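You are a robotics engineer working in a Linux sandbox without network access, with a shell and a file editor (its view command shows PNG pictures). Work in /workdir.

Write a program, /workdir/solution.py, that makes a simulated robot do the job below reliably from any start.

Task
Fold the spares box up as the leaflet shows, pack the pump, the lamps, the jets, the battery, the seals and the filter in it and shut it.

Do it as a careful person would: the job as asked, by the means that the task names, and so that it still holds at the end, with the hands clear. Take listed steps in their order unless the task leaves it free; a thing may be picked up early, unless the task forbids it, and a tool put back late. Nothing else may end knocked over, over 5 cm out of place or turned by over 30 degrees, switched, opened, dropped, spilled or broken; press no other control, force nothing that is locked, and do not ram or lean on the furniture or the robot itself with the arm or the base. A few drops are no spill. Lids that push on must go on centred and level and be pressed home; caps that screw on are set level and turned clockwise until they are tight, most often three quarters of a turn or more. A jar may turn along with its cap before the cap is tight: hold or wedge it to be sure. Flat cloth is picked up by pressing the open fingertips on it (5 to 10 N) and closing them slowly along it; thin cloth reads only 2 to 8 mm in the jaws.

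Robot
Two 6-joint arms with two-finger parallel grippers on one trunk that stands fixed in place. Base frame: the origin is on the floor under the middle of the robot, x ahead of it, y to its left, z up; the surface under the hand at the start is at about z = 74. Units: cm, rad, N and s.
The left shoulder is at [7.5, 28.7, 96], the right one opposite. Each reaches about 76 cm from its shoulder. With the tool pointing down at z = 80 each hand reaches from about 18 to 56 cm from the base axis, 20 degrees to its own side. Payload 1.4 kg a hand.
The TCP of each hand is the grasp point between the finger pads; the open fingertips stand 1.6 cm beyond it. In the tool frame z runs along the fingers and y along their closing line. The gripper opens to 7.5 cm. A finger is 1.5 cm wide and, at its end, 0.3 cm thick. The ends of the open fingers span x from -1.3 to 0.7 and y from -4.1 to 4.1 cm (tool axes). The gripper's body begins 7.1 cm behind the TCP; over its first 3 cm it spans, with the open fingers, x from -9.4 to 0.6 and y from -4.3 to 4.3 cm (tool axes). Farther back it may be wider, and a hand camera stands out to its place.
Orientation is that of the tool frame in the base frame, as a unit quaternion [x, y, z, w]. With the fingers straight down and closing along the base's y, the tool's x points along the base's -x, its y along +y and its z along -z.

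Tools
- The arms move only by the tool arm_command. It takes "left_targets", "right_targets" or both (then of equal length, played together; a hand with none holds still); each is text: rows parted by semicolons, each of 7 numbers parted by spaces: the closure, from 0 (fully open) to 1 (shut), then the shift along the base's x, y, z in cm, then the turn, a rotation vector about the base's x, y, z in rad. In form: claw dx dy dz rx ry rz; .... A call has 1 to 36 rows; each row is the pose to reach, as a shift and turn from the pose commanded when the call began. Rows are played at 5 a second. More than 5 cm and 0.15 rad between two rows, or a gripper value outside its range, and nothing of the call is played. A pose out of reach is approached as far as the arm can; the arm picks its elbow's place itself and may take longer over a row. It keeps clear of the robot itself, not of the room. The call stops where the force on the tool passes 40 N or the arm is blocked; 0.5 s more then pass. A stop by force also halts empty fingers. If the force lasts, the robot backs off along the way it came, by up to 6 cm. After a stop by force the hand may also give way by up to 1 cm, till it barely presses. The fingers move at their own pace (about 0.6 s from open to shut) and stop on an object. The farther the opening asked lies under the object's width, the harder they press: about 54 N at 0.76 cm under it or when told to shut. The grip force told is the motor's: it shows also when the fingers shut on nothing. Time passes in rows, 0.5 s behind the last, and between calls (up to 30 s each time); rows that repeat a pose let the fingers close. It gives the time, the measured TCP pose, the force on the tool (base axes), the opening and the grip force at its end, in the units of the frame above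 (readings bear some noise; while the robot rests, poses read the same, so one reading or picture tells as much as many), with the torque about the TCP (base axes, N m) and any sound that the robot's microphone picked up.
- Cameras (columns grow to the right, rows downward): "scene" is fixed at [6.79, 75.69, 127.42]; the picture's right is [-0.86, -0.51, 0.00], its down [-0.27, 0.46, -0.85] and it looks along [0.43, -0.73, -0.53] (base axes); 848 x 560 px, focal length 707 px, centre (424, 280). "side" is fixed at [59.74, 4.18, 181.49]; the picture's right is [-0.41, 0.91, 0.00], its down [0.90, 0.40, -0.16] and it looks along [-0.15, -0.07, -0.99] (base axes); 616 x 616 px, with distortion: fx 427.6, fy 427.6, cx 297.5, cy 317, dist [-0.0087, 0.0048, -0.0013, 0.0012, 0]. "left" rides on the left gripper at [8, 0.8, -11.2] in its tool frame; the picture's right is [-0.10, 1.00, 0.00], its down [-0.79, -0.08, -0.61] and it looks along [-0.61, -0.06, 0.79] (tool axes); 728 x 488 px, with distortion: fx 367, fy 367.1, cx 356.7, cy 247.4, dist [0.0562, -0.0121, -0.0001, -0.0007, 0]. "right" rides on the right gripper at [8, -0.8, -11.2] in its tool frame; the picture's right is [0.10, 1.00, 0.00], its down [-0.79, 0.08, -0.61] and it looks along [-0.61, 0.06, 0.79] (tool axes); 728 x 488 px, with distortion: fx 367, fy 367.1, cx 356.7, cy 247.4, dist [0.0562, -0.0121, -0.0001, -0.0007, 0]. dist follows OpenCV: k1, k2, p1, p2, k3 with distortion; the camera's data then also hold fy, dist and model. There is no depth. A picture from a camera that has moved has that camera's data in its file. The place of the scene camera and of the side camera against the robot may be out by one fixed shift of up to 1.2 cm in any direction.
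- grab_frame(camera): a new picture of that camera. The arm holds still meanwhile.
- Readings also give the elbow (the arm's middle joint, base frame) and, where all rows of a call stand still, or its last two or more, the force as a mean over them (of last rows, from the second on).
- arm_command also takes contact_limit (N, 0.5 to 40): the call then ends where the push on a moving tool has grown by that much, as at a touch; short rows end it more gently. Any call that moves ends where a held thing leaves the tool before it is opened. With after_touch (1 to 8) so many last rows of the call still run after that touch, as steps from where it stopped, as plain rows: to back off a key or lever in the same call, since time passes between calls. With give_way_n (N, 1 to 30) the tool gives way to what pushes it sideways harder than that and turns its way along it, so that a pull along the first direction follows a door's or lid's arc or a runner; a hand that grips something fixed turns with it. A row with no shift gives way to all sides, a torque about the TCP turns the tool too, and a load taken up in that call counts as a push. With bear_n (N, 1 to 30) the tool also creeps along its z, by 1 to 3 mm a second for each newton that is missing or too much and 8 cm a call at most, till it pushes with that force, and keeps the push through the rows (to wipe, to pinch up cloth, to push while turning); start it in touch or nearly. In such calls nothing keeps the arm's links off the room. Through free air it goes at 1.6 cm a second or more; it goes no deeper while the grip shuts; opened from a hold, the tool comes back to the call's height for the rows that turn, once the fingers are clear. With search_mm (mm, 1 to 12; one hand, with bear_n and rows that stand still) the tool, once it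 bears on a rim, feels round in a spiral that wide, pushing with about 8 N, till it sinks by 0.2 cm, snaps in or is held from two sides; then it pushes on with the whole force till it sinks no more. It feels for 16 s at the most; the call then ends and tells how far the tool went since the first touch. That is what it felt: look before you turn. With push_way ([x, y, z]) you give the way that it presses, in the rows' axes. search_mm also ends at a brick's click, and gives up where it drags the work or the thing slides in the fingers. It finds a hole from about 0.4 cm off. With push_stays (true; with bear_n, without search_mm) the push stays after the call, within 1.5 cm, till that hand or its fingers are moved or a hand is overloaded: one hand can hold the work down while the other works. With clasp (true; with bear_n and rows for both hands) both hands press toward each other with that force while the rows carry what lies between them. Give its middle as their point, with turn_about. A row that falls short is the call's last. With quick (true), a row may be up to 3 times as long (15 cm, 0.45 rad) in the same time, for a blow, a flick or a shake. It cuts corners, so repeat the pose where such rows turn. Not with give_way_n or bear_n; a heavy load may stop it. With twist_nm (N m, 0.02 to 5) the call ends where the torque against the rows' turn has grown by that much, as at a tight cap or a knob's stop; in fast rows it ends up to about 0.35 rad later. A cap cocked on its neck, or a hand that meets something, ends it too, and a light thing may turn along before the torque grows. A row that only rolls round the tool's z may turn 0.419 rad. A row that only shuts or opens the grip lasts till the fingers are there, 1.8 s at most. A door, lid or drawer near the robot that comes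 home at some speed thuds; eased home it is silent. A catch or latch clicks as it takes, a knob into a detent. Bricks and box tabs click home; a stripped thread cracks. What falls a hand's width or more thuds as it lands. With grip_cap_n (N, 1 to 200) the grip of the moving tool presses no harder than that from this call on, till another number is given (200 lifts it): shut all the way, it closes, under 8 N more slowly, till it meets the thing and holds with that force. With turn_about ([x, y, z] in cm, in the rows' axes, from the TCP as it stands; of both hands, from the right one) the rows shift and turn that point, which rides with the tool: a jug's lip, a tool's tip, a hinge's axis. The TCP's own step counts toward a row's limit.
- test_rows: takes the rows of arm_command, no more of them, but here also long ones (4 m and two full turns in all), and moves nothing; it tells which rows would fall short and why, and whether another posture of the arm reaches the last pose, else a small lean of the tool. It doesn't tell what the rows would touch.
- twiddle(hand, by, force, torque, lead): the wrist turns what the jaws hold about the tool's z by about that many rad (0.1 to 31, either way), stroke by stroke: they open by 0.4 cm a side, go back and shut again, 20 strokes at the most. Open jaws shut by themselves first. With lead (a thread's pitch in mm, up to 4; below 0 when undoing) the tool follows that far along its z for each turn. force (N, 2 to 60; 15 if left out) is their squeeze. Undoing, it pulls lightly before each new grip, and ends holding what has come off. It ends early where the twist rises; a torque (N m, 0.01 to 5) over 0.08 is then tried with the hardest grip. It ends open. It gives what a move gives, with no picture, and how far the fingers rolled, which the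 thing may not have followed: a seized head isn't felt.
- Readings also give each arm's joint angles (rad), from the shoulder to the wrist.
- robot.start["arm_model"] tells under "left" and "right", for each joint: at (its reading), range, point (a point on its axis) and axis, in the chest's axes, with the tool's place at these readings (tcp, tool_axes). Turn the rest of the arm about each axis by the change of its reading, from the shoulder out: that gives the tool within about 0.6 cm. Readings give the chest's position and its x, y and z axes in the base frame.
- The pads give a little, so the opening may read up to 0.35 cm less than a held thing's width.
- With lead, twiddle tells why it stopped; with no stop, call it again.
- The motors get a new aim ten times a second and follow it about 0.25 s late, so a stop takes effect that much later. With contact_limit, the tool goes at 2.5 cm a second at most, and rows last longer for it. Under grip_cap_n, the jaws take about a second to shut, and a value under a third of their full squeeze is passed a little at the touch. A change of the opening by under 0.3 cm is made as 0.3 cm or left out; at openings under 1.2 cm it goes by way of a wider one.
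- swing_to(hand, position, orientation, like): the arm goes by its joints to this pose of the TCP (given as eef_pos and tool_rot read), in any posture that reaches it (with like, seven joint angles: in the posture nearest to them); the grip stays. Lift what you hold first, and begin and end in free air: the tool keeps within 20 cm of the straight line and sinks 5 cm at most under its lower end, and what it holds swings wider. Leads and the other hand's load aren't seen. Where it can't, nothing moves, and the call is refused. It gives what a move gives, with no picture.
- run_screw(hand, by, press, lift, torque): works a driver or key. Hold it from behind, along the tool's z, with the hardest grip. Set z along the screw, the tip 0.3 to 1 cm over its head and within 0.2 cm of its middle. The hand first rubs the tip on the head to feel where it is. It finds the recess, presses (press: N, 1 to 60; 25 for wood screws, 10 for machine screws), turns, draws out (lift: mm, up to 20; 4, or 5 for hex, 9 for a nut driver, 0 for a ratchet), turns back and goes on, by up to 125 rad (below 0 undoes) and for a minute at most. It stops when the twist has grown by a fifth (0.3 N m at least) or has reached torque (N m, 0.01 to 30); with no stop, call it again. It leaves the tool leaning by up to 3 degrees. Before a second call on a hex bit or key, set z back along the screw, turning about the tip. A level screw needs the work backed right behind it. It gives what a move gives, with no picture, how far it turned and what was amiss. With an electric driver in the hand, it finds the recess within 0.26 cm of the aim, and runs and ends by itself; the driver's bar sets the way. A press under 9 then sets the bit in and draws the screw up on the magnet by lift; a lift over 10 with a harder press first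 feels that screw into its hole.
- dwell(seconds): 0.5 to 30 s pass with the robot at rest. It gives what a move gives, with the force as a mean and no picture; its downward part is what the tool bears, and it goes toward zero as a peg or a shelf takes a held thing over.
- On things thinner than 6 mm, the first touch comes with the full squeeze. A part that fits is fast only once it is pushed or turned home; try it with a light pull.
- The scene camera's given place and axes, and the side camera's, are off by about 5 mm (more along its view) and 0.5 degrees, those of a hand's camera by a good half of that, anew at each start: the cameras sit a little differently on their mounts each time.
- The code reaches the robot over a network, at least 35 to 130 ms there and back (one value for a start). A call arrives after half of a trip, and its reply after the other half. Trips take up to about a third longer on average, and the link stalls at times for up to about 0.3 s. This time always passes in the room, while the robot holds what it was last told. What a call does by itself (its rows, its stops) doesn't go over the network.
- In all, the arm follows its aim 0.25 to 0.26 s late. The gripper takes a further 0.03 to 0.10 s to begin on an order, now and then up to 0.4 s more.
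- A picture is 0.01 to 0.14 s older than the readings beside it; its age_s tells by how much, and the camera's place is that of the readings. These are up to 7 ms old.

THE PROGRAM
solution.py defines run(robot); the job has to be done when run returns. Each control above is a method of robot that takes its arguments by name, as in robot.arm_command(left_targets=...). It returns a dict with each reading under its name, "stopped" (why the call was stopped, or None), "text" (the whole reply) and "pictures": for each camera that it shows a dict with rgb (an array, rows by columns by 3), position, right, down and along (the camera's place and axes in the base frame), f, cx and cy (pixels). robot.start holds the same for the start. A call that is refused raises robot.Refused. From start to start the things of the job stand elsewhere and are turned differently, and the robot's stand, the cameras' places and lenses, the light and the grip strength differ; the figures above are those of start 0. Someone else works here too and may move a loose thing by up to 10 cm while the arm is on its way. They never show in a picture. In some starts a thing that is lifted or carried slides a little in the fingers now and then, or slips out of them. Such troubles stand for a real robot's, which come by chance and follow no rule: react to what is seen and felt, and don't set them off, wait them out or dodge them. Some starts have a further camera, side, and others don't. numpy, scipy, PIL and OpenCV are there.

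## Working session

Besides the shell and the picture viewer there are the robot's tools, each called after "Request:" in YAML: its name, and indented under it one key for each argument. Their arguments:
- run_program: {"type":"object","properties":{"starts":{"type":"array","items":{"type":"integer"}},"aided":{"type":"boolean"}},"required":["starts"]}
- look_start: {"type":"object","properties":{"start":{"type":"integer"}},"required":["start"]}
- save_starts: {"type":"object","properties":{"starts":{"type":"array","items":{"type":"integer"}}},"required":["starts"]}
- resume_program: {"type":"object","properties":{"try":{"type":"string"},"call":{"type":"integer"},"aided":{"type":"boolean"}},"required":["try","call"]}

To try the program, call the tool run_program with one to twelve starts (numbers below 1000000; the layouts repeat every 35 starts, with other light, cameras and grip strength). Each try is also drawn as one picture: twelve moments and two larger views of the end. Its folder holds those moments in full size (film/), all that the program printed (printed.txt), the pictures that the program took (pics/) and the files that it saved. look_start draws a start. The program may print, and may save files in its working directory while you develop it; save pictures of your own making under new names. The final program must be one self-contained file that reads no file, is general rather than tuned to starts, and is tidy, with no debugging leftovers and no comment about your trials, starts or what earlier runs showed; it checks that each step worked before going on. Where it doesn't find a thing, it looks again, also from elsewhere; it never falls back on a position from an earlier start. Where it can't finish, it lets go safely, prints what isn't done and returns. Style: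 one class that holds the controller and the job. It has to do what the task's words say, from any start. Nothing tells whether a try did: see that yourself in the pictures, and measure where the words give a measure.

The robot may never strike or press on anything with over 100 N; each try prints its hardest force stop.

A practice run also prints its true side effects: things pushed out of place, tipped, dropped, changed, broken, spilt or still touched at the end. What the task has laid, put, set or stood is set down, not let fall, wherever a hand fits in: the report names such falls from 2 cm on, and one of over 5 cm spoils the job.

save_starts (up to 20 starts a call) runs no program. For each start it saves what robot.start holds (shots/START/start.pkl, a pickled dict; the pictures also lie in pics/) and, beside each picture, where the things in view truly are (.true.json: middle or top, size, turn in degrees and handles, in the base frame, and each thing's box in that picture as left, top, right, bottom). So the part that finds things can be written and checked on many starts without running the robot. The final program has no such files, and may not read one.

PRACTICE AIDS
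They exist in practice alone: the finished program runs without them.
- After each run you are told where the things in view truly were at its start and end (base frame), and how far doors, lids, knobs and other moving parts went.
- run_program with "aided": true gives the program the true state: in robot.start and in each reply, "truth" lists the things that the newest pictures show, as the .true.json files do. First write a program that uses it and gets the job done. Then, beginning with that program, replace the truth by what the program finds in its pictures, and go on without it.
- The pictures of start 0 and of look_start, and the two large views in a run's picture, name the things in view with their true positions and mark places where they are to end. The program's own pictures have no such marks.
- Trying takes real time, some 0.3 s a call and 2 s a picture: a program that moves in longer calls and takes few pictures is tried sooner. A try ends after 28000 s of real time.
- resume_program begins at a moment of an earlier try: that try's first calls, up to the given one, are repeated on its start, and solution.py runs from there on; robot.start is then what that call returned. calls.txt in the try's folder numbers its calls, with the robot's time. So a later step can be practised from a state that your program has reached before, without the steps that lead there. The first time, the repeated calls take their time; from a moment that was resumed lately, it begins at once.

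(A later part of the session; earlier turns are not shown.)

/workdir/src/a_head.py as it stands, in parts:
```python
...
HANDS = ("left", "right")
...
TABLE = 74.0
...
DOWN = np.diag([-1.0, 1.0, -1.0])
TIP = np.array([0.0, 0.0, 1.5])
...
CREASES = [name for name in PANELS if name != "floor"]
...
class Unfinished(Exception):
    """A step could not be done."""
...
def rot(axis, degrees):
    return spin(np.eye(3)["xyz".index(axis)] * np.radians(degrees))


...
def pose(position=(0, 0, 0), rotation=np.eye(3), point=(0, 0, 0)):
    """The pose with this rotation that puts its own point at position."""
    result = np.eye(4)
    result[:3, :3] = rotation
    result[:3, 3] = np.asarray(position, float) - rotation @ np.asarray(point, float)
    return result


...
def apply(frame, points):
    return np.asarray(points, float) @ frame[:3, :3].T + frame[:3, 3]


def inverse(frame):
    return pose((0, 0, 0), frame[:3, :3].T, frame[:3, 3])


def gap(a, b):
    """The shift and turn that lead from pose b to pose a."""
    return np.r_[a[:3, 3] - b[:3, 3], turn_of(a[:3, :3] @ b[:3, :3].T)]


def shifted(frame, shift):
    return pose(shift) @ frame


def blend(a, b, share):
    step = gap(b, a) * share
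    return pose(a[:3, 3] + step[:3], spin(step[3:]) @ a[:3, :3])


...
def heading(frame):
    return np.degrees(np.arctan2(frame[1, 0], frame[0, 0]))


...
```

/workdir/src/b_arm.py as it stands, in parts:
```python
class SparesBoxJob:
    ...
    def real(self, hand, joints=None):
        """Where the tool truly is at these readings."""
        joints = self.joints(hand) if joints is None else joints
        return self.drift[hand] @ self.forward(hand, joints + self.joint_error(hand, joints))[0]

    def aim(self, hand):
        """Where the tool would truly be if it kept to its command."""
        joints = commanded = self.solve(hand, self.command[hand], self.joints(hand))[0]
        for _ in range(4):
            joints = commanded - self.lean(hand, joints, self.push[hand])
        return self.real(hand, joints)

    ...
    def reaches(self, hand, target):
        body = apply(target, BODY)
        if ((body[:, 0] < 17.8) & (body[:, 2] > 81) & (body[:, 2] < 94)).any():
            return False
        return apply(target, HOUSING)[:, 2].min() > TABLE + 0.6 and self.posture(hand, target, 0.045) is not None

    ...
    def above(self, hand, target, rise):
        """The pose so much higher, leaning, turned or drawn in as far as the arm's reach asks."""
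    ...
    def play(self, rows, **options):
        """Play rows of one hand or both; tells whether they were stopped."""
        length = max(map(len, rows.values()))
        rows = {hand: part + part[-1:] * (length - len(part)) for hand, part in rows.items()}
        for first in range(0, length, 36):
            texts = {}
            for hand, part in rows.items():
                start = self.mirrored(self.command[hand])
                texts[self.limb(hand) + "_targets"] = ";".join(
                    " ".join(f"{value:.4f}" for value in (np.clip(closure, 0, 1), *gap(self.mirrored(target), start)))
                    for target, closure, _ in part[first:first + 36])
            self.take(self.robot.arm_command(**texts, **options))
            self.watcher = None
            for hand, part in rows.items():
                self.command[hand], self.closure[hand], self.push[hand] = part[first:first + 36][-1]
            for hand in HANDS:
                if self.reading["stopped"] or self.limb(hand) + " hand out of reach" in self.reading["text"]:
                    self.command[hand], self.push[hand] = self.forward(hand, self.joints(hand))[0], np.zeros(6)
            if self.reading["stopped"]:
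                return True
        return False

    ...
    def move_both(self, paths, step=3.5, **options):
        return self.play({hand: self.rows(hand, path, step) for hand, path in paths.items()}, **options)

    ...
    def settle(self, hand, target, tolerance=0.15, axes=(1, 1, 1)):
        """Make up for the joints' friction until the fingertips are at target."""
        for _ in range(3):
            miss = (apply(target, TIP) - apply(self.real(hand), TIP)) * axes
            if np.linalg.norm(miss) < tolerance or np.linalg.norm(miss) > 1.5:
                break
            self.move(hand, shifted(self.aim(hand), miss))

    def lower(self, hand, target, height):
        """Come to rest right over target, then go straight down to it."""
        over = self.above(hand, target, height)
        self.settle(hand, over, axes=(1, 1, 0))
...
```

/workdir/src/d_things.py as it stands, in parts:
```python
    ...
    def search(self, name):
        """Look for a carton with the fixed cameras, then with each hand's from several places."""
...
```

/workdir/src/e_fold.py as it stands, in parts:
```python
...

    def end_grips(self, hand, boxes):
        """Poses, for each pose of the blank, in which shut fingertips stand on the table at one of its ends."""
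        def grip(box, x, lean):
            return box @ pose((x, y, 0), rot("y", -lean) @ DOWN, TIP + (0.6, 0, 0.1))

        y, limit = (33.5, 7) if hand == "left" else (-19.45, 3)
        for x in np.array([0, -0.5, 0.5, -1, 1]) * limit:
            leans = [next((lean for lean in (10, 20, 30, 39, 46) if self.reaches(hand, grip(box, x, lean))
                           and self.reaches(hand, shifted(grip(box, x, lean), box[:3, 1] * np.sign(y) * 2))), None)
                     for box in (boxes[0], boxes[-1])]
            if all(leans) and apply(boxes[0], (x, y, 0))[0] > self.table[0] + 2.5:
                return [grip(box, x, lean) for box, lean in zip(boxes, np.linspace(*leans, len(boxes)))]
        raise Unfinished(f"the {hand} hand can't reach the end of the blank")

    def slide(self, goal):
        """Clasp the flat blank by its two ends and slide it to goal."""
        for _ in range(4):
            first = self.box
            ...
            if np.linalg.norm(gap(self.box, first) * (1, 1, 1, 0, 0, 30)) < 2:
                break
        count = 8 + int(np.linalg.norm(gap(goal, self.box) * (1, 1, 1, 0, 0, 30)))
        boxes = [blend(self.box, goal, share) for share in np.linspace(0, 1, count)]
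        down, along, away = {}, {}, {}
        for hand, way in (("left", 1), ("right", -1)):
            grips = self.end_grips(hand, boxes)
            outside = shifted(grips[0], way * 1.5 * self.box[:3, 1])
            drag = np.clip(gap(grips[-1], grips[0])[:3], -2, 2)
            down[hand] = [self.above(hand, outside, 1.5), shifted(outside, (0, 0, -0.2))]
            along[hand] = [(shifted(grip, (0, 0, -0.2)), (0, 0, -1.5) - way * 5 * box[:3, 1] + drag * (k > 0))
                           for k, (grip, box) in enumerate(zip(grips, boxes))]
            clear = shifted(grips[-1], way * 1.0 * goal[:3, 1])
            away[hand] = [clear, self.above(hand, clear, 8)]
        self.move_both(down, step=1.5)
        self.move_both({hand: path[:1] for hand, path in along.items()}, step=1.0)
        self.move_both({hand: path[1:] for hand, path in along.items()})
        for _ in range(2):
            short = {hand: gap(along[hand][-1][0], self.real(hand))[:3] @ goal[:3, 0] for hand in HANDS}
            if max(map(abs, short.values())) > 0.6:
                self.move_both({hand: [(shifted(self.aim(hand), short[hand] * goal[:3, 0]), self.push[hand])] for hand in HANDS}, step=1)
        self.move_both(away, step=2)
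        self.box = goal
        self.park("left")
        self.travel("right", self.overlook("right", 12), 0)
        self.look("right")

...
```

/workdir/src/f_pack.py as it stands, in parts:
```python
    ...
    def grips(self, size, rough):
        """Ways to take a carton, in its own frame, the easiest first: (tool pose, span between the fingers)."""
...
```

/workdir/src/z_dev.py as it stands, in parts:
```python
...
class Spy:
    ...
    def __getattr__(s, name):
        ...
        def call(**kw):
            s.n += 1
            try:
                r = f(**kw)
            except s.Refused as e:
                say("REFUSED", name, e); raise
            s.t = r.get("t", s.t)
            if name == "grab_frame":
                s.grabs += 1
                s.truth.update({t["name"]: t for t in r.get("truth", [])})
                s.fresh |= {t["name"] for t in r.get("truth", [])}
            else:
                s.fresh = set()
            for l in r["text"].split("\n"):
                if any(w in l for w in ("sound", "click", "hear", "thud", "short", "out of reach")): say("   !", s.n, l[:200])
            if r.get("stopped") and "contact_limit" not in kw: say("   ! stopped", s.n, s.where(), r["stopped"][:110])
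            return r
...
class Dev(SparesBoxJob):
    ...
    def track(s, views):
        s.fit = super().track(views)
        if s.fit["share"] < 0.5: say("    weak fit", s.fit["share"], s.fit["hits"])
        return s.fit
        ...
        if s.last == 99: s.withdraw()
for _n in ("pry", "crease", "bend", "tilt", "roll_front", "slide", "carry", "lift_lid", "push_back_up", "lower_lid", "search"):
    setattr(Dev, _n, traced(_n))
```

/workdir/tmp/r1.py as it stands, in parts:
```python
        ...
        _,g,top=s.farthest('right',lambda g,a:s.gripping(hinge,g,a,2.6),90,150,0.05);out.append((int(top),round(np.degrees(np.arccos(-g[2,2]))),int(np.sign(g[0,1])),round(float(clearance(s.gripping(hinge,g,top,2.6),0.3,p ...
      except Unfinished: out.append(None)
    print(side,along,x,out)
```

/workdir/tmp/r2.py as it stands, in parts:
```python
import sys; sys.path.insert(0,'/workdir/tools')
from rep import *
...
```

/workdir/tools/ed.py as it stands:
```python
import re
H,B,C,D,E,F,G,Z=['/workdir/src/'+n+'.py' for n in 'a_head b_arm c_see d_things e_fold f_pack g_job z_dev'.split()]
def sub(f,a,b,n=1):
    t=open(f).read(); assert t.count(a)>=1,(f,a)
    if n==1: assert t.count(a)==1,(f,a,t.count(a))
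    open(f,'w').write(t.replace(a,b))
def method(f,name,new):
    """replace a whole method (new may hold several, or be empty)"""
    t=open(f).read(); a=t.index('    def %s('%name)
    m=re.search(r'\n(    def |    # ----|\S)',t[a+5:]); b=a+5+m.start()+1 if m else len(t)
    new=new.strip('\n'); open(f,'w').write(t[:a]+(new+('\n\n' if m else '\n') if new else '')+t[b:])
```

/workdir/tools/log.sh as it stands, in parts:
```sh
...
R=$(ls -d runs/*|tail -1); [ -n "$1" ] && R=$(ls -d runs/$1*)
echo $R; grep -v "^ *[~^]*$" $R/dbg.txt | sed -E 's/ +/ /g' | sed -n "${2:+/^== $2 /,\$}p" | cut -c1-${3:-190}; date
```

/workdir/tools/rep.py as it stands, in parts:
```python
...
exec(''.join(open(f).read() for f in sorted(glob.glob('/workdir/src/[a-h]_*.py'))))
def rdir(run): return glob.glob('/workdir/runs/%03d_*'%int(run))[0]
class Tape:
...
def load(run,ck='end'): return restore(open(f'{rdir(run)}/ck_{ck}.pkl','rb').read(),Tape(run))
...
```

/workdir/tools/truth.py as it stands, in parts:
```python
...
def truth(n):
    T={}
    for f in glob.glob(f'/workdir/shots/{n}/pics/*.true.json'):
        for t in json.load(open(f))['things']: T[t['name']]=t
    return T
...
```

View /workdir/runs/092_start10/film.png

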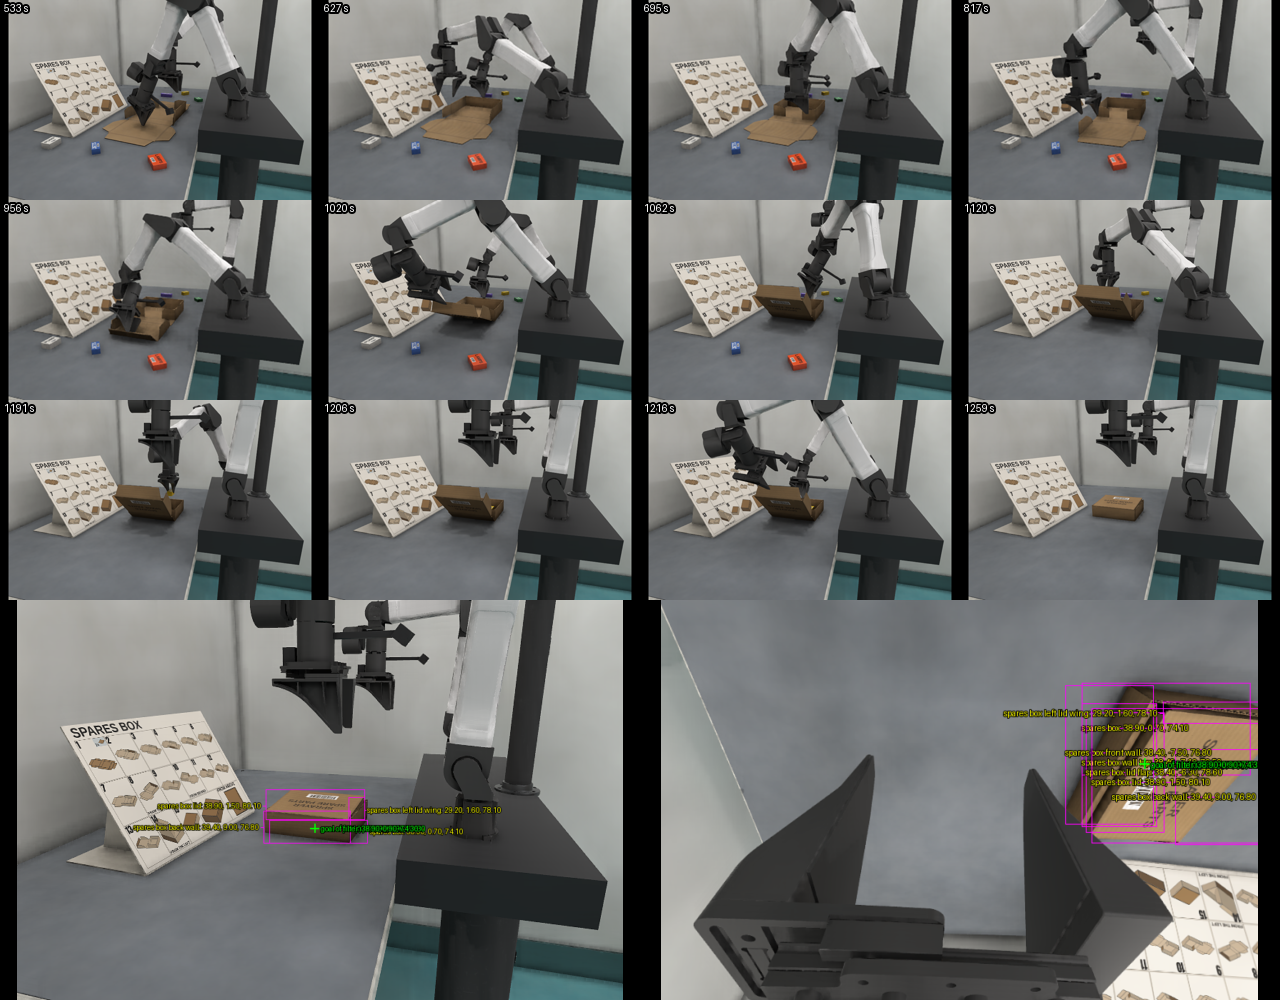

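```bash
cd /workdir; mkdir -p old/ctx11 && cp src/* old/ctx11/; cat src/d_things.py; ls runs/092_start10/pics | tail -8; cat tools/truth.py | head -30
```

```text
    # ---------------------------------------------------------------- the table and the cartons in pictures

    def laid_flat(self, view, grid):
        """The logarithm of a picture's colours at the points of a grid, and which of them it shows."""
        pixels = project(view, grid).astype(np.float32)
        seen = (cv2.remap(view["clear"], pixels, None, cv2.INTER_LINEAR) > 0.99) & (apply(inverse(view["pose"]), grid)[..., 2] > 1)
        return np.log(cv2.remap(view["rgb"], pixels, None, cv2.INTER_LINEAR) + 6), seen

    def find_table(self, views):
        """The table's front edge and its two ends: the first straight lines on the way out from the blank."""
        xs, ys = np.arange(14, 60, 0.4), np.arange(-72, 72, 0.4)
        steps = [[], []]
        for view in views:
            colour, seen = self.laid_flat(view, table_grid(xs, ys, TABLE))
            seen &= cv2.dilate((colour[..., 0] - colour[..., 2] > 0.2).astype(np.uint8), np.ones((5, 5))) == 0
            for axis in (0, 1):
                step = np.linalg.norm(np.roll(colour, 1, axis) - np.roll(colour, -1, axis), axis=2)
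                step = cv2.dilate(step, np.ones((3, 1) if axis == 0 else (1, 3)))
                steps[axis].append(np.where(np.roll(seen, 2, axis) & np.roll(seen, -2, axis), step > 0.13, np.nan))

        def first(places, marks):
            count = np.isfinite(marks).sum(0)
            ends = np.flatnonzero((count < 15) | (np.nansum(marks, 0) > 0.55 * count))
            return places[ends[0] if len(ends) else -1]

        near = xs < self.box[0, 3] + 5
        front = first(xs[near][::-1], np.hstack(steps[0]).T[np.tile(abs(ys) < 50, len(views))][:, near][:, ::-1])
        marks = np.vstack([step[xs > front + 2] for step in steps[1]])
        return front - 0.7, first(ys[ys < -35][::-1], marks[:, ys < -35][:, ::-1]), first(ys[ys > 35], marks[:, ys > 35])

    def patches(self, view, name):
        """The patches of a carton's colour over the table: their points, and which of these border on something hidden."""
        if "grid" not in view:
            front, right, left = self.table
            view["grid"] = table_grid(np.arange(front, 86, 0.16), np.arange(right - 1, left + 1, 0.16), TABLE + 1.5)
            colour, view["seen"] = self.laid_flat(view, view["grid"])
            chroma, level = colour[..., ::2] - colour[..., 1:2], colour.mean(2)
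            grey = view["seen"] & (np.linalg.norm(chroma, axis=2) < 0.2)
            grey &= abs(level - np.percentile(level[grey], 35)) < 0.3 if grey.sum() > 100 else True
            white, usual = (np.median(chroma[grey], 0), np.median(level[grey])) if grey.sum() > 100 else (0, level.mean())
            weight, total = (cv2.blur(cv2.blur((grey * x).astype(np.float32), (75, 75)), (75, 75)) for x in (1, level - usual))
            view["chroma"], view["level"] = chroma - white, level - usual - total / (weight + 0.02)
        hue, strength = CARTONS[name][1], np.linalg.norm(view["chroma"], axis=2)
        if hue is None:
            mask = (strength < 0.17) & (view["level"] > 0.36)
        else:
            mask = (view["chroma"] @ unit(hue) > 0.972 * strength) & (strength > 0.38 * np.linalg.norm(hue) - 0.06)
        mask = cv2.morphologyEx((mask & view["seen"]).astype(np.uint8), cv2.MORPH_CLOSE, np.ones((5, 5)))
        count, labels, stats, _ = cv2.connectedComponentsWithStats(cv2.morphologyEx(mask, cv2.MORPH_OPEN, np.ones((4, 4))))
        cut = cv2.dilate((~view["seen"]).astype(np.uint8), np.ones((7, 7))) > 0
        return [(view["grid"][labels == k], cut[labels == k]) for k in range(1, count) if 3.5 < stats[k, 4] * 0.16 ** 2 < 70]

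    def fit_carton(self, view, name, points, cut, size):
        """The pose of a carton of this size whose outline fits a patch, and the misfit."""
        eye, corners = view["pose"][:3, 3], block(size)
        angles = np.arange(32) * np.pi / 16
        ways = np.array([np.cos(angles), np.sin(angles), 0 * angles])
        whole = ~cut[(points @ ways).argmax(0)]
        reach = (points @ ways).max(0) + 0.05

        def placed(x):
            frame = pose((*x[:2], TABLE), rot("z", x[2]))
            return shifted(frame, (0, 0, CARD * self.in_box(frame)))

        def misses(x):
            rays = apply(placed(x), corners) - eye
            extent = (eye + rays * (points[0, 2] - eye[2]) / rays[:, 2:]) @ ways
            top, outer = extent[1::2].max(0), extent.max(0)
            likely = top if CARTONS[name][1] is None else outer
            miss = reach - np.clip(reach, top, outer) + 0.25 * (reach - likely)
            return np.where(whole, miss, np.maximum(miss, 0))

        fits = [least_squares(misses, np.r_[points.mean(0)[:2], yaw], loss="soft_l1", f_scale=0.15, x_scale=(1, 1, 25), max_nfev=15)
                for yaw in (0, 45, 90, 135)]
        best = min(fits, key=lambda fit: fit.cost)
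        return placed(best.x), np.sqrt(np.mean(best.fun ** 2)) + 0.5 * (1 - whole.mean())

    def spot(self, view, name):
        """A carton as one view shows it, lying flat or on its edge, or None."""
        length, width, height = CARTONS[name][0]
        found = []
        for points, cut in self.patches(view, name):
            for size, odd in (((length, width, height), 0.0), ((length, height, width), 0.15)):
                frame, misfit = self.fit_carton(view, name, points, cut, size)
                found.append({"pose": frame, "size": size, "misfit": misfit + odd})
                if misfit < 0.2 or misfit > 1.5:
                    break
        best = min(found, key=lambda carton: carton["misfit"], default=None)
        return best if best and best["misfit"] < 0.7 else None

    def in_box(self, frame):
        x, y, _ = apply(inverse(self.box), frame[:3, 3])
        return bool(self.folds["front"] > 60 and abs(x) < 10 and abs(y) < 7.6)

    def note_cartons(self, views, names=CARTONS):
        """Take over where these views show the cartons; tells which were seen."""
        seen = set()
        for name in names:
            found = [(carton["misfit"] + np.linalg.norm(gap(view["pose"], carton["pose"])[:3]) / 300, carton)
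                     for view in views for carton in [self.spot(view, name)] if carton]
            if found:
                doubt, carton = min(found, key=lambda entry: entry[0])
                if doubt < 0.65:
                    self.cartons[name] = carton
                    seen.add(name)
        return seen

    def search(self, name):
        """Look for a carton with the fixed cameras, then with each hand's from several places."""
        for hand in HANDS:
            self.park(hand)
        if self.note_cartons([self.view(camera) for camera in (*self.fixed, *HANDS)], [name]):
            return
        last = self.cartons[name]["pose"][1, 3] if name in self.cartons else 0
        for hand in HANDS if last > 0 else HANDS[::-1]:
            way = 1 if hand == "left" else -1
            for x, y, turn, lean in ((36, 46, 0, 0), (54, 44, 0, 25), (54, 20, -10, 30), (36, 16, -30, 0), (40, 34, -80, 0)):
                self.travel(hand, pose((x, way * y, TABLE + 22), rot("z", way * turn) @ rot("y", -lean) @ DOWN), 0)
                if self.note_cartons([self.view(hand)], [name]):
                    return self.park(hand)
            self.park(hand)
        raise Unfinished(f"the {name} isn't to be seen")
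853_right.json
853_right.png
854_scene.json
854_scene.png
871_left.json
871_left.png
872_scene.json
872_scene.png
import json,glob
def truth(n):
    T={}
    for f in glob.glob(f'/workdir/shots/{n}/pics/*.true.json'):
        for t in json.load(open(f))['things']: T[t['name']]=t
    return T
if __name__=='__main__':
    names=set()
    for n in range(35):
        T=truth(n);b=T['spares box'];names|=set(T)
        print(n,'box',*[round(v) for v in b['centre'][:2]],round(b['yaw']),'|',' '.join(f"{k[:2]}({T[k]['centre'][0]:.0f},{T[k]['centre'][1]:.0f},{T[k]['yaw']%180:.0f})" if k in T else k[:2]+'?' for k in ('pump','lamps','jets','battery','seals','filter')))
    print([n for n in names if 'spares' not in n])
```

```bash
cd /workdir; python3 - <<'E'
import sys; sys.path.insert(0,'/workdir/tools')
from ed import *
method(E,'end_grips','''
    def end_grips(self, hand, boxes):
        """Poses, for each pose of the blank, in which shut fingertips stand on the table at one of its ends."""
        def grip(box, x, lean):
            return box @ pose((x, y, 0), rot("y", -lean) @ DOWN, TIP + (np.clip(lean / 10, -0.7, 0.6), 0, 0.1))

        def fits(box, x, lean):
            return all(self.reaches(hand, shifted(grip(box, x, lean), box[:3, 1] * np.sign(y) * out)) for out in (0, 2))

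        y, limit = (33.5, 7) if hand == "left" else (-19.45, 3)
        for x in np.array([0, -0.5, 0.5, -1, 1]) * limit:
            leans = [next((lean for lean in (10, 20, 0, 30, -12, 39, -22, 46, -32) if fits(box, x, lean)), None)
                     for box in (boxes[0], boxes[-1])]
            if None not in leans and apply(boxes[0], (x, y, 0))[0] > self.table[0] + 2:
                return [grip(box, x, lean) for box, lean in zip(boxes, np.linspace(*leans, len(boxes)))]
        raise Unfinished(f"the {hand} hand can't reach the end of the blank")
''')
sub(E,'''            drag = np.clip(gap(grips[-1], grips[0])[:3], -2, 2)
''','''            drag = apply(grips[-1], TIP) - apply(grips[0], TIP)
            drag *= min(2.0, 4.5 / (np.linalg.norm(drag) + 1e-6))
''')
sub(E,'(0, 0, -1.5) - way * 5 * box[:3, 1] + drag * (k > 0))','(0, 0, -5) - way * 6 * box[:3, 1] + drag * (k > 0))')
sub(E,'''        for _ in range(2):
            short = {hand: gap(along[hand][-1][0], self.real(hand))[:3] @ goal[:3, 0] for hand in HANDS}
            if max(map(abs, short.values())) > 0.6:
                self.move_both({hand: [(shifted(self.aim(hand), short[hand] * goal[:3, 0]), self.push[hand])] for hand in HANDS}, step=1)
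''','''        for _ in range(3):
            short = {hand: goal[:3, :3].T @ (apply(along[hand][-1][0], TIP) - apply(self.real(hand), TIP)) for hand in HANDS}
            short = {hand: goal[:3, :3] @ (short[hand][0], (short["left"][1] + short["right"][1]) / 2, 0) for hand in HANDS}
            if max(map(np.linalg.norm, short.values())) > 0.7:
                self.move_both({hand: [(along[hand][-1][0], self.push[hand][:3] + np.clip(1.5 * short[hand], -3, 3))] for hand in HANDS}, step=1)
        for hand, way in (("left", 1), ("right", -1)):
            clear = shifted(self.real(hand), way * 0.8 * goal[:3, 1] + (0, 0, 0.5))
            away[hand] = [clear, self.above(hand, clear, 8)]
''')
sub(E,'''            clear = shifted(grips[-1], way * 1.0 * goal[:3, 1])
            away[hand] = [clear, self.above(hand, clear, 8)]
        self.move_both(down''','''        self.move_both(down''')
E
cat > tmp/r3.py <<'E'
import sys; sys.path.insert(0,'/workdir/tools')
from rep import *
from truth import truth
s=load(91,6); s.folds=dict.fromkeys(CREASES,0.0)
for n in range(35):
    b=truth(n)['spares box']; f=pose((*b['centre'][:2],TABLE),rot('z',b['yaw']))
    if abs(b['yaw'])>90: F=np.diag([1,-1,1,1.]); f=F@f@F@pose(rotation=rot('z',180))
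    s.box=f; s.table=(10,-60,60); goal=pose((39,0,TABLE),rot('z',-5)); out=[]
    for h in HANDS:
        try:
            g=s.end_grips(h,[blend(f,goal,k) for k in np.linspace(0,1,6)])
            l=apply(inverse(f)@g[0],TIP); t=(inverse(f)@g[0])[:3,2]
            s.above(h,g[0],5)
            out.append(f"{h[0]} X{l[0]:.0f} lean{np.degrees(np.arcsin(t[0])):.0f} at {g[0][0,3]:.0f},{g[0][1,3]:.0f} mid{''.join(str(int(s.reaches(h,q))) for q in g)}")
        except Unfinished as e: out.append(str(e))
    print(n,*f[:2,3].round(),round(heading(f)),'|',' | '.join(out))
E
python3 tmp/r3.py
```

```text
0 49.0 -3.0 12 | l X1 lean10 at 42,30 mid111111 | r X1 lean10 at 53,-22 mid111111
1 44.0 -2.0 -2 | l X1 lean10 at 45,32 mid111111 | r X1 lean10 at 43,-21 mid111111
2 44.0 -4.0 0 | l X1 lean10 at 44,30 mid111111 | r X1 lean10 at 44,-23 mid111111
3 43.0 12.0 1 | l X1 lean10 at 43,46 mid111111 | r X1 lean10 at 44,-7 mid111111
4 48.0 1.0 -35 | l X0 lean39 at 66,29 mid111111 | r X1 lean10 at 37,-15 mid111111
5 53.0 1.0 17 | l X1 lean10 at 44,33 mid111111 | r X1 lean20 at 59,-17 mid111111
6 46.0 -2.0 33 | l X-1 lean-12 at 27,26 mid111111 | r X1 lean10 at 57,-19 mid111111
7 44.0 -2.0 -2 | l X1 lean10 at 46,31 mid111111 | r X1 lean10 at 44,-22 mid111111
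8 45.0 -8.0 45 | l X3 lean-32 at 24,18 mid111111 | r X1 lean20 at 59,-22 mid111111
9 46.0 -10.0 -31 | l X0 lean30 at 64,19 mid111111 | r X1 lean10 at 37,-26 mid111111
10 35.0 1.0 -9 | l X1 lean10 at 40,34 mid111111 | r X1 lean10 at 32,-18 mid111111
11 29.0 -8.0 7 | l X-1 lean-22 at 25,26 mid111111 | r X1 lean10 at 32,-27 mid111111
12 50.0 -11.0 34 | l X1 lean10 at 31,17 mid111111 | r X1 lean20 at 61,-27 mid111111
13 42.0 -7.0 11 | l X1 lean10 at 36,26 mid111111 | r X1 lean10 at 46,-26 mid111111
14 46.0 -4.0 15 | l X1 lean10 at 37,28 mid111111 | r X1 lean10 at 51,-23 mid111111
15 36.0 -16.0 -2 | l X1 lean10 at 38,17 mid111111 | r X1 lean10 at 36,-36 mid111111
16 34.0 -18.0 -17 | l X1 lean10 at 44,14 mid111111 | r X-1 lean-12 at 28,-37 mid111111
17 42.0 -6.0 -19 | l X1 lean10 at 53,26 mid111111 | r X1 lean10 at 36,-24 mid111111
18 48.0 3.0 11 | l X1 lean10 at 41,36 mid111111 | r X1 lean10 at 52,-16 mid111111
19 43.0 -10.0 -16 | l X1 lean10 at 52,22 mid111111 | r X1 lean10 at 38,-29 mid111111
20 48.0 -16.0 -5 | l X1 lean10 at 52,18 mid111111 | r X1 lean10 at 47,-35 mid111111
21 50.0 6.0 32 | l X1 lean10 at 33,34 mid111111 | r X0 lean30 at 60,-11 mid111111
22 47.0 9.0 -6 | l X1 lean10 at 50,42 mid111111 | r X1 lean10 at 45,-10 mid111111
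23 47.0 -1.0 -3 | l X1 lean10 at 49,33 mid111111 | r X1 lean10 at 46,-20 mid111111
24 36.0 10.0 2 | l X1 lean10 at 35,44 mid111111 | r X1 lean10 at 37,-9 mid111111
25 42.0 -1.0 -1 | l X1 lean10 at 42,32 mid111111 | r X1 lean10 at 41,-21 mid111111
26 49.0 8.0 19 | l X1 lean10 at 38,40 mid111111 | r X1 lean20 at 55,-10 mid111111
27 40.0 -15.0 -13 | l X1 lean10 at 48,18 mid111111 | r X1 lean10 at 36,-34 mid111111
28 48.0 -14.0 -8 | l X1 lean10 at 53,19 mid111111 | r X1 lean10 at 46,-33 mid111111
29 38.0 4.0 -30 | l X1 lean10 at 55,33 mid111111 | r X0 lean0 at 28,-12 mid111111
30 41.0 -13.0 3 | l X1 lean10 at 40,20 mid111111 | r X1 lean10 at 43,-33 mid111111
31 40.0 -6.0 39 | l X6 lean-32 at 24,24 mid111111 | r X1 lean10 at 52,-21 mid111111
32 49.0 14.0 34 | l X1 lean10 at 30,42 mid111111 | r X0 lean30 at 60,-2 mid111111
33 45.0 -10.0 11 | l X1 lean10 at 39,23 mid111111 | r X1 lean10 at 49,-29 mid111111
34 51.0 -5.0 -14 | l X1 lean20 at 59,27 mid111111 | r X1 lean10 at 46,-24 mid111111
```

```bash
cd /workdir; python3 tools/build.py - ; cat > tools/sum.py <<'E'
"""sum.py NNN... : one line per step of a run"""
import sys,glob,re
for n in sys.argv[1:]:
    R=glob.glob('/workdir/runs/%03d_*'%int(n))[0]; L=open(R+'/dbg.txt').read().split('\n'); print('#',R.split('/')[-1],end=' ')
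    cur=None;out=[]
    for l in L:
        l=re.sub(' +',' ',l)
        m=re.match(r'== (\d+) (.*) call (\d+) t (\d+)',l)
        if m: out.append(f"| {m[1]}@{m[3]}:"); continue
        if l.startswith(' table'): out.append(re.sub(r'[\[\]]','',l.replace(' table ','T').replace('mirror ','m'))); continue
        m=re.match(r' \d+ t=\d+ (\w+)',l)
        if m: out.append({'pry':'p','crease':'c','bend':'b','tilt':'t','roll_front':'R','slide':'SL','carry':'cy','lift_lid':'L','push_back_up':'U','lower_lid':'D','search':'s?'}[m[1]]); continue
        if ' plan ' in l: out.append(l.split()[1][:2]+('' if l.strip().endswith('in') else '>T')); continue
        if '! stopped' in l and 'left the tool' not in l: out.append('[blk]' if 'blocked' in l else '[STOP]'); continue
        if 'out of reach' in l: out.append('[reach]'); continue
        if 'heard' in l: out.append('('+l.split('heard: ')[1].replace('click','k')[:30]+')'); continue
        if 'weak fit' in l: out.append('w'); continue
        if 'REFUSED' in l or 'Unfinished:' in l or 'Error' in l: out.append('\n   '+l[:200]); continue
        if l.startswith('FINAL'): out.append('\n   '+l); continue
        m=re.search(r'look .* err (\S+),(\S+),(\S+)',l)
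        if m and (max(abs(float(m[1])),abs(float(m[2])))>1.0 or abs(float(m[3]))>2.5): out.append('E!')
    print(' '.join(out))
E
python3 tools/sum.py 91 92
```

```text
2045 lines
# 091_start10 | 6@348: t cy R (k, k) | 7@409: cy | 8@446: | 9@463: p p p p c [blk] c [blk] c cy | 10@544: p p c c | 11@584: p p L | 12@631: U | 13@642:
# 092_start10 | 12@631: U | 13@644: pu s? | 14@668: la | 15@684: je | 16@702: ba | 17@721: se | 18@741: fi | 19@756: s? s? | 20@768: D U | 21@805:
```

Request:
run_program:
  starts: [0,12,8,22]
  aided: true

```text
start 0: the program ran to its end; ended at 119 s after 91 calls; force stops 0; side effects: none; picture: runs/093_start0/film.png
truly, at the start (base frame, cm): spares box middle [48.6, -3.1, 74.1], turned 12.0 degrees; pump middle [38.9, 40.3, 75.0], turned -166.0 degrees; spares box inside top [48.6, -2.9, 74.3], turned 12.0 degrees; lamps middle [66.6, 22.5, 74.8], turned -5.0 degrees; jets middle [44.0, 34.9, 74.9], turned -174.0 degrees; battery middle [47.0, -28.8, 75.0], turned 62.0 degrees; seals middle [31.8, -30.3, 74.8], turned -78.0 degrees; filter middle [57.1, -44.1, 75.0], turned -160.0 degrees; spares box left front ear middle [38.4, -16.3, 74.1], turned to -0.0 degrees (shut 90.0, open 0.0); spares box left side middle [36.1, -5.8, 74.1], turned to 0.0 degrees (shut 90.0, open 0.0); spares box front wall middle [50.9, -13.6, 74.1], turned to -0.0 degrees (shut 90.0, open 0.0); spares box wall top middle [51.6, -16.6, 74.1], turned to -0.0 degrees (shut 90.0, open 0.0); spares box inner wall middle [52.2, -19.4, 74.1], turned to -0.0 degrees (shut 90.0, open 0.0); spares box left back ear middle [33.8, 4.7, 74.1], turned to 0.0 degrees (shut 90.0, open 0.0); spares box left lid wing middle [32.5, 15.4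, 74.1], turned to 0.0 degrees (shut 90.0, open 0.0); spares box back wall middle [46.3, 7.5, 74.1], turned to -0.0 degrees (shut 90.0, open 0.0)
truly, at the end (base frame, cm): spares box middle [39.2, 0.1, 74.2], turned -6.0 degrees; pump middle [38.9, 40.3, 75.0], turned -166.0 degrees; spares box inside top [39.2, 0.3, 74.3], turned -6.0 degrees; lamps middle [66.6, 22.5, 74.8], turned -5.0 degrees; jets middle [46.4, 43.7, 74.9], turned -161.0 degrees; battery middle [47.3, -34.3, 75.0], turned -6.0 degrees; seals middle [31.8, -30.3, 74.8], turned -78.0 degrees; filter middle [57.1, -44.1, 75.0], turned -160.0 degrees; spares box right side middle [51.9, -1.1, 74.2], turned to 0.1 degrees (shut 90.0, open 0.0); spares box right front ear middle [50.9, -11.8, 74.2], turned to 0.0 degrees (shut 90.0, open 0.0); spares box front wall middle [38.1, -10.7, 74.2], turned to -0.0 degrees (shut 90.0, open 0.0); spares box right back ear middle [53.0, 9.6, 74.2], turned to 0.0 degrees (shut 90.0, open 0.0); spares box wall top middle [37.9, -13.6, 74.2], turned to -0.0 degrees (shut 90.0, open 0.0); spares box inner wall middle [37.6, -16.6, 74.2], turned to -0.0 degrees (shut 90.0, open 0.0); spares box back wall middle [40.2, 10.9, 74.1], turned to 0.0 degrees (shut 90.0, open 0.0); spares box left side middle [26.4, 1.4, 74.2], turned to 0.1 degrees (shut 90.0, open 0.0)
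truly, parts that move: spares box left front ear turns from 90 (shut) to 0 (open) degrees: -0 at the start, -0 to -0 on the way, 0 at the end; spares box left side turns from 90 (shut) to 0 (open) degrees: 0 at the start, 0 to 0.1 on the way, 0.1 at the end; spares box front wall turns from 90 (shut) to 0 (open) degrees: -0 at the start, -0 to -0 on the way, -0 at the end; spares box wall top turns from 90 (shut) to 0 (open) degrees: -0 at the start, -0 to -0 on the way, -0 at the end; spares box inner wall turns from 90 (shut) to 0 (open) degrees: -0 at the start, -0 to -0 on the way, -0 at the end; spares box left back ear turns from 90 (shut) to 0 (open) degrees: 0 at the start, 0 to 0 on the way, 0 at the end; spares box left lid wing turns from 90 (shut) to 0 (open) degrees: 0 at the start, 0 to 0.1 on the way, 0.1 at the end; spares box back wall turns from 90 (shut) to 0 (open) degrees: -0 at the start, -0 to -0 on the way, 0 at the end
in way
    raise Unfinished(f"the {hand} hand can't reach {np.round(target[:3, 3])}")
<run_path>.Unfinished: the right hand can't reach [52. -5. 78.]

start 12: the program ran to its end; ended at 333 s after 204 calls; force stops 0; side effects: none; picture: runs/093_start12/film.png
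truly, at the start (base frame, cm): spares box middle [49.8, 11.0, 74.1], turned 146.0 degrees; pump middle [32.4, 30.5, 75.0], turned -161.0 degrees; spares box inside top [49.7, 10.8, 74.3], turned 146.0 degrees; lamps middle [43.4, 38.9, 74.8], turned 114.0 degrees; jets middle [58.9, 39.9, 74.9], turned -109.0 degrees; battery middle [30.3, -27.4, 75.0], turned 12.0 degrees; seals middle [52.4, -27.1, 74.8], turned -141.0 degrees; filter middle [68.6, -27.0, 75.0], turned -96.0 degrees; spares box lid middle [37.9, -6.5, 74.1], turned to 0.0 degrees (shut 90.0, open 0.0); spares box lid flap middle [32.4, -14.7, 74.1], turned to 0.0 degrees (shut 90.0, open 0.0); spares box right lid wing middle [28.0, -0.2, 74.1], turned to 0.0 degrees (shut 90.0, open 0.0); spares box back wall middle [43.7, 2.0, 74.1], turned to -0.0 degrees (shut 90.0, open 0.0); spares box right side middle [39.2, 18.1, 74.1], turned to 0.0 degrees (shut 90.0, open 0.0); spares box left lid wing middle [47.5, -13.4, 74.1], turned to 0.0 degrees (shut 90.0, open 0.0); spares box right back ear middle [33.1, 9.2, 74.1], turned to 0.0 degrees (shut 90.0, open 0.0); spares box right front ear middle [45.2, 27.0, 74.1], turned to -0.0 degrees (shut 90.0, open 0.0)
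truly, at the end (base frame, cm): spares box middle [36.9, -0.5, 74.2], turned -173.0 degrees; pump middle [32.6, 33.2, 75.0], turned -173.0 degrees; spares box inside top [36.9, -0.7, 74.3], turned -173.0 degrees; lamps middle [43.4, 38.9, 74.8], turned 114.0 degrees; jets middle [58.9, 39.9, 74.9], turned -109.0 degrees; battery middle [30.5, -42.9, 75.0], turned -28.0 degrees; seals middle [44.6, -41.7, 74.8], turned 164.0 degrees; filter middle [68.6, -27.0, 75.0], turned -96.0 degrees; spares box left side middle [47.1, 0.7, 76.8], turned to 86.5 degrees (shut 90.0, open 0.0); spares box left front ear middle [46.4, 11.4, 76.8], turned to -9.9 degrees (shut 90.0, open 0.0); spares box front wall middle [35.6, 10.2, 74.2], turned to 0.5 degrees (shut 90.0, open 0.0); spares box left back ear middle [48.9, -9.9, 76.8], turned to -10.1 degrees (shut 90.0, open 0.0); spares box wall top middle [35.2, 13.2, 74.2], turned to -0.0 degrees (shut 90.0, open 0.0); spares box inner wall middle [34.9, 16.1, 74.2], turned to -0.0 degrees (shut 90.0, open 0.0); spares box right front ear middle [28.6, 6.5, 77.0], turned to 88.3 degrees (shut 90.0, open 0.0); spares box back wall middle [38.1, -11.3, 74.2], turned to -0.2 degrees (shut 90.0, open 0.0)
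truly, parts that move: spares box lid turns from 90 (shut) to 0 (open) degrees: 0 at the start, 0 to 1.2 on the way, 0 at the end; spares box lid flap turns from 90 (shut) to 0 (open) degrees: 0 at the start, -0.1 to 0 on the way, 0 at the end; spares box right lid wing turns from 90 (shut) to 0 (open) degrees: 0 at the start, 0 to 0.2 on the way, 0.2 at the end; spares box back wall turns from 90 (shut) to 0 (open) degrees: -0 at the start, -1.6 to 0.9 on the way, -0.2 at the end; spares box right side turns from 90 (shut) to 0 (open) degrees: 0 at the start, 0 to 145 on the way, 86.2 at the end; spares box left lid wing turns from 90 (shut) to 0 (open) degrees: 0 at the start, 0 to 1.3 on the way, 1.2 at the end; spares box right back ear turns from 90 (shut) to 0 (open) degrees: 0 at the start, -20.5 to 0.1 on the way, -8.1 at the end; spares box right front ear turns from 90 (shut) to 0 (open) degrees: -0 at the start, -20.2 to 151.7 on the way, 88.3 at the end
way
    raise Unfinished(f"the {hand} hand can't reach {np.round(target[:3, 3])}")
<run_path>.Unfinished: the right hand can't reach [ 26. -30. 102.]

start 8: the program ran to its end; ended at 176 s after 128 calls; force stops 0; side effects: none; picture: runs/093_start8/film.png
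truly, at the start (base frame, cm): spares box middle [45.0, -8.5, 74.1], turned 45.0 degrees; pump middle [35.8, 27.3, 75.0], turned -117.0 degrees; spares box inside top [44.9, -8.4, 74.3], turned 45.0 degrees; lamps middle [57.7, 23.5, 74.8], turned 148.0 degrees; jets middle [55.0, 43.0, 74.9], turned 149.0 degrees; battery middle [36.5, -42.8, 75.0], turned 2.0 degrees; seals middle [36.7, -34.8, 74.8], turned -116.0 degrees; filter middle [51.2, -32.6, 75.0], turned 167.0 degrees; spares box left side middle [35.9, -17.6, 74.1], turned to 0.0 degrees (shut 90.0, open 0.0); spares box left front ear middle [43.6, -25.2, 74.1], turned to -0.0 degrees (shut 90.0, open 0.0); spares box left back ear middle [28.3, -10.0, 74.1], turned to 0.0 degrees (shut 90.0, open 0.0); spares box front wall middle [52.7, -16.2, 74.1], turned to -0.0 degrees (shut 90.0, open 0.0); spares box wall top middle [54.8, -18.3, 74.1], turned to -0.0 degrees (shut 90.0, open 0.0); spares box inner wall middle [56.9, -20.4, 74.1], turned to -0.0 degrees (shut 90.0, open 0.0); spares box back wall middle [37.3, -0.9, 74.1], turned to -0.0 degrees (shut 90.0, open 0.0); spares box left lid wing middle [21.5, -1.7, 74.1], turned to 0.0 degrees (shut 90.0, open 0.0)
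truly, at the end (base frame, cm): spares box middle [40.6, 1.3, 74.1], turned -4.0 degrees; pump middle [33.7, 42.9, 75.0], turned -156.0 degrees; spares box inside top [40.6, 1.4, 74.3], turned -4.0 degrees; lamps middle [46.4, 44.3, 74.8], turned -162.0 degrees; jets middle [55.0, 43.0, 74.9], turned 149.0 degrees; battery middle [36.5, -42.8, 75.0], turned 2.0 degrees; seals middle [36.7, -34.8, 74.8], turned -116.0 degrees; filter middle [47.1, -38.7, 75.0], turned 167.0 degrees; spares box right front ear middle [52.5, -10.4, 74.2], turned to 1.1 degrees (shut 90.0, open 0.0); spares box right side middle [53.4, 0.3, 74.2], turned to 0.1 degrees (shut 90.0, open 0.0); spares box front wall middle [39.8, -9.5, 74.2], turned to 0.0 degrees (shut 90.0, open 0.0); spares box wall top middle [39.5, -12.5, 74.2], turned to -0.0 degrees (shut 90.0, open 0.0); spares box inner wall middle [39.3, -15.5, 74.2], turned to -0.0 degrees (shut 90.0, open 0.0); spares box right back ear middle [54.1, 11.0, 74.2], turned to 0.1 degrees (shut 90.0, open 0.0); spares box back wall middle [41.4, 12.0, 74.2], turned to 0.0 degrees (shut 90.0, open 0.0); spares box left front ear middle [27.0, -8.5, 74.2], turned to 0.1 degrees (shut 90.0, open 0.0)
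truly, parts that move: spares box left side turns from 90 (shut) to 0 (open) degrees: 0 at the start, 0 to 0.1 on the way, 0.1 at the end; spares box left front ear turns from 90 (shut) to 0 (open) degrees: -0 at the start, -0 to 0.1 on the way, 0.1 at the end; spares box left back ear turns from 90 (shut) to 0 (open) degrees: 0 at the start, 0 to 0 on the way, 0 at the end; spares box front wall turns from 90 (shut) to 0 (open) degrees: -0 at the start, -0 to 0.1 on the way, 0 at the end; spares box wall top turns from 90 (shut) to 0 (open) degrees: -0 at the start, -0 to -0 on the way, -0 at the end; spares box inner wall turns from 90 (shut) to 0 (open) degrees: -0 at the start, -0 to -0 on the way, -0 at the end; spares box back wall turns from 90 (shut) to 0 (open) degrees: -0 at the start, -0.1 to -0 on the way, 0 at the end; spares box left lid wing turns from 90 (shut) to 0 (open) degrees: 0 at the start, 0 to 0.1 on the way, 0.1 at the end
in way
    raise Unfinished(f"the {hand} hand can't reach {np.round(target[:3, 3])}")
<run_path>.Unfinished: the right hand can't reach [52. -4. 78.]

start 22: the program ran to its end; ended at 65 s after 62 calls; force stops 0; side effects: none; picture: runs/093_start22/film.png
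truly, at the start (base frame, cm): spares box middle [46.6, 8.9, 74.1], turned -6.0 degrees; pump middle [40.0, 53.7, 75.0], turned -102.0 degrees; spares box inside top [46.7, 9.1, 74.3], turned -6.0 degrees; lamps middle [55.8, 48.0, 74.8], turned -65.0 degrees; jets middle [74.8, 33.2, 74.9], turned 77.0 degrees; battery middle [65.7, -10.7, 75.0], turned 132.0 degrees; seals middle [67.4, -21.0, 74.8], turned -64.0 degrees; filter middle [47.3, -29.6, 75.0], turned -47.0 degrees; spares box left lid wing middle [37.1, 31.4, 74.1], turned to 0.0 degrees (shut 90.0, open 0.0); spares box lid flap middle [49.8, 39.7, 74.1], turned to 0.0 degrees (shut 90.0, open 0.0); spares box lid middle [48.8, 29.9, 74.1], turned to 0.0 degrees (shut 90.0, open 0.0); spares box left back ear middle [35.0, 20.9, 74.1], turned to 0.0 degrees (shut 90.0, open 0.0)
truly, at the end (base frame, cm): spares box middle [46.6, 8.9, 74.1], turned -6.0 degrees; pump middle [40.0, 53.7, 75.0], turned -102.0 degrees; spares box inside top [46.7, 9.1, 74.3], turned -6.0 degrees; lamps middle [55.8, 48.0, 74.8], turned -65.0 degrees; jets middle [74.8, 33.2, 74.9], turned 77.0 degrees; battery middle [65.7, -10.7, 75.0], turned 132.0 degrees; seals middle [67.4, -21.0, 74.8], turned -64.0 degrees; filter middle [47.3, -29.6, 75.0], turned -47.0 degrees; spares box left lid wing middle [37.1, 31.4, 74.1], turned to 0.0 degrees (shut 90.0, open 0.0); spares box left back ear middle [35.0, 20.9, 74.1], turned to 0.0 degrees (shut 90.0, open 0.0); spares box left side middle [33.9, 10.2, 74.1], turned to 0.0 degrees (shut 90.0, open 0.0); spares box inner wall middle [45.0, -7.8, 74.1], turned to -0.0 degrees (shut 90.0, open 0.0); spares box lid middle [48.8, 29.9, 74.1], turned to 0.0 degrees (shut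 90.0, open 0.0); spares box back wall middle [47.7, 19.7, 74.1], turned to -0.0 degrees (shut 90.0, open 0.0); spares box lid flap middle [49.8, 39.7, 74.1], turned to 0.0 degrees (shut 90.0, open 0.0); spares box wall top middle [45.3, -4.9, 74.1], turned to -0.0 degrees (shut 90.0, open 0.0)
truly, parts that move: spares box left lid wing turns from 90 (shut) to 0 (open) degrees: 0 at the start, 0 to 0 on the way, 0 at the end; spares box lid flap turns from 90 (shut) to 0 (open) degrees: 0 at the start, 0 to 0 on the way, 0 at the end; spares box lid turns from 90 (shut) to 0 (open) degrees: 0 at the start, 0 to 0 on the way, 0 at the end; spares box left back ear turns from 90 (shut) to 0 (open) degrees: 0 at the start, 0 to 0 on the way, 0 at the end; spares box left side turns from 90 (shut) to 0 (open) degrees: 0 at the start, 0 to 0 on the way, 0 at the end; spares box back wall turns from 90 (shut) to 0 (open) degrees: -0 at the start, -0 to -0 on the way, -0 at the end; spares box inner wall turns from 90 (shut) to 0 (open) degrees: -0 at the start, -0 to -0 on the way, -0 at the end; spares box left front ear turns from 90 (shut) to 0 (open) degrees: -0 at the start, -0 to -0 on the way, -0 at the end
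way
    raise Unfinished(f"the {hand} hand can't reach {np.round(target[:3, 3])}")
<run_path>.Unfinished: the right hand can't reach [ 26. -30. 102.]
```

```bash
cd /workdir; python3 tools/sum.py 93 94 95 96
```

```text
# 093_start8 | 0@0: T 21.3 -64.8 58.8 m1 box 44.12 -9.45 43.22 | 1@48: pu>T la>T fi>T | 2@89: p SL SL E! p 
   <run_path>.Unfinished: the right hand can't reach [52. -4. 78.]
Traceback (most recent call last):
  File "/workdir/tools/sum.py", line 4, in <module>
    R=glob.glob('/workdir/runs/%03d_*'%int(n))[0]; L=open(R+'/dbg.txt').read().split('\n'); print('#',R.split('/')[-1],end=' ')
      ~~~~~~~~~~~~~~~~~~~~~~~~~~~~~~~~~~~~~~~~^^^
IndexError: list index out of range
```

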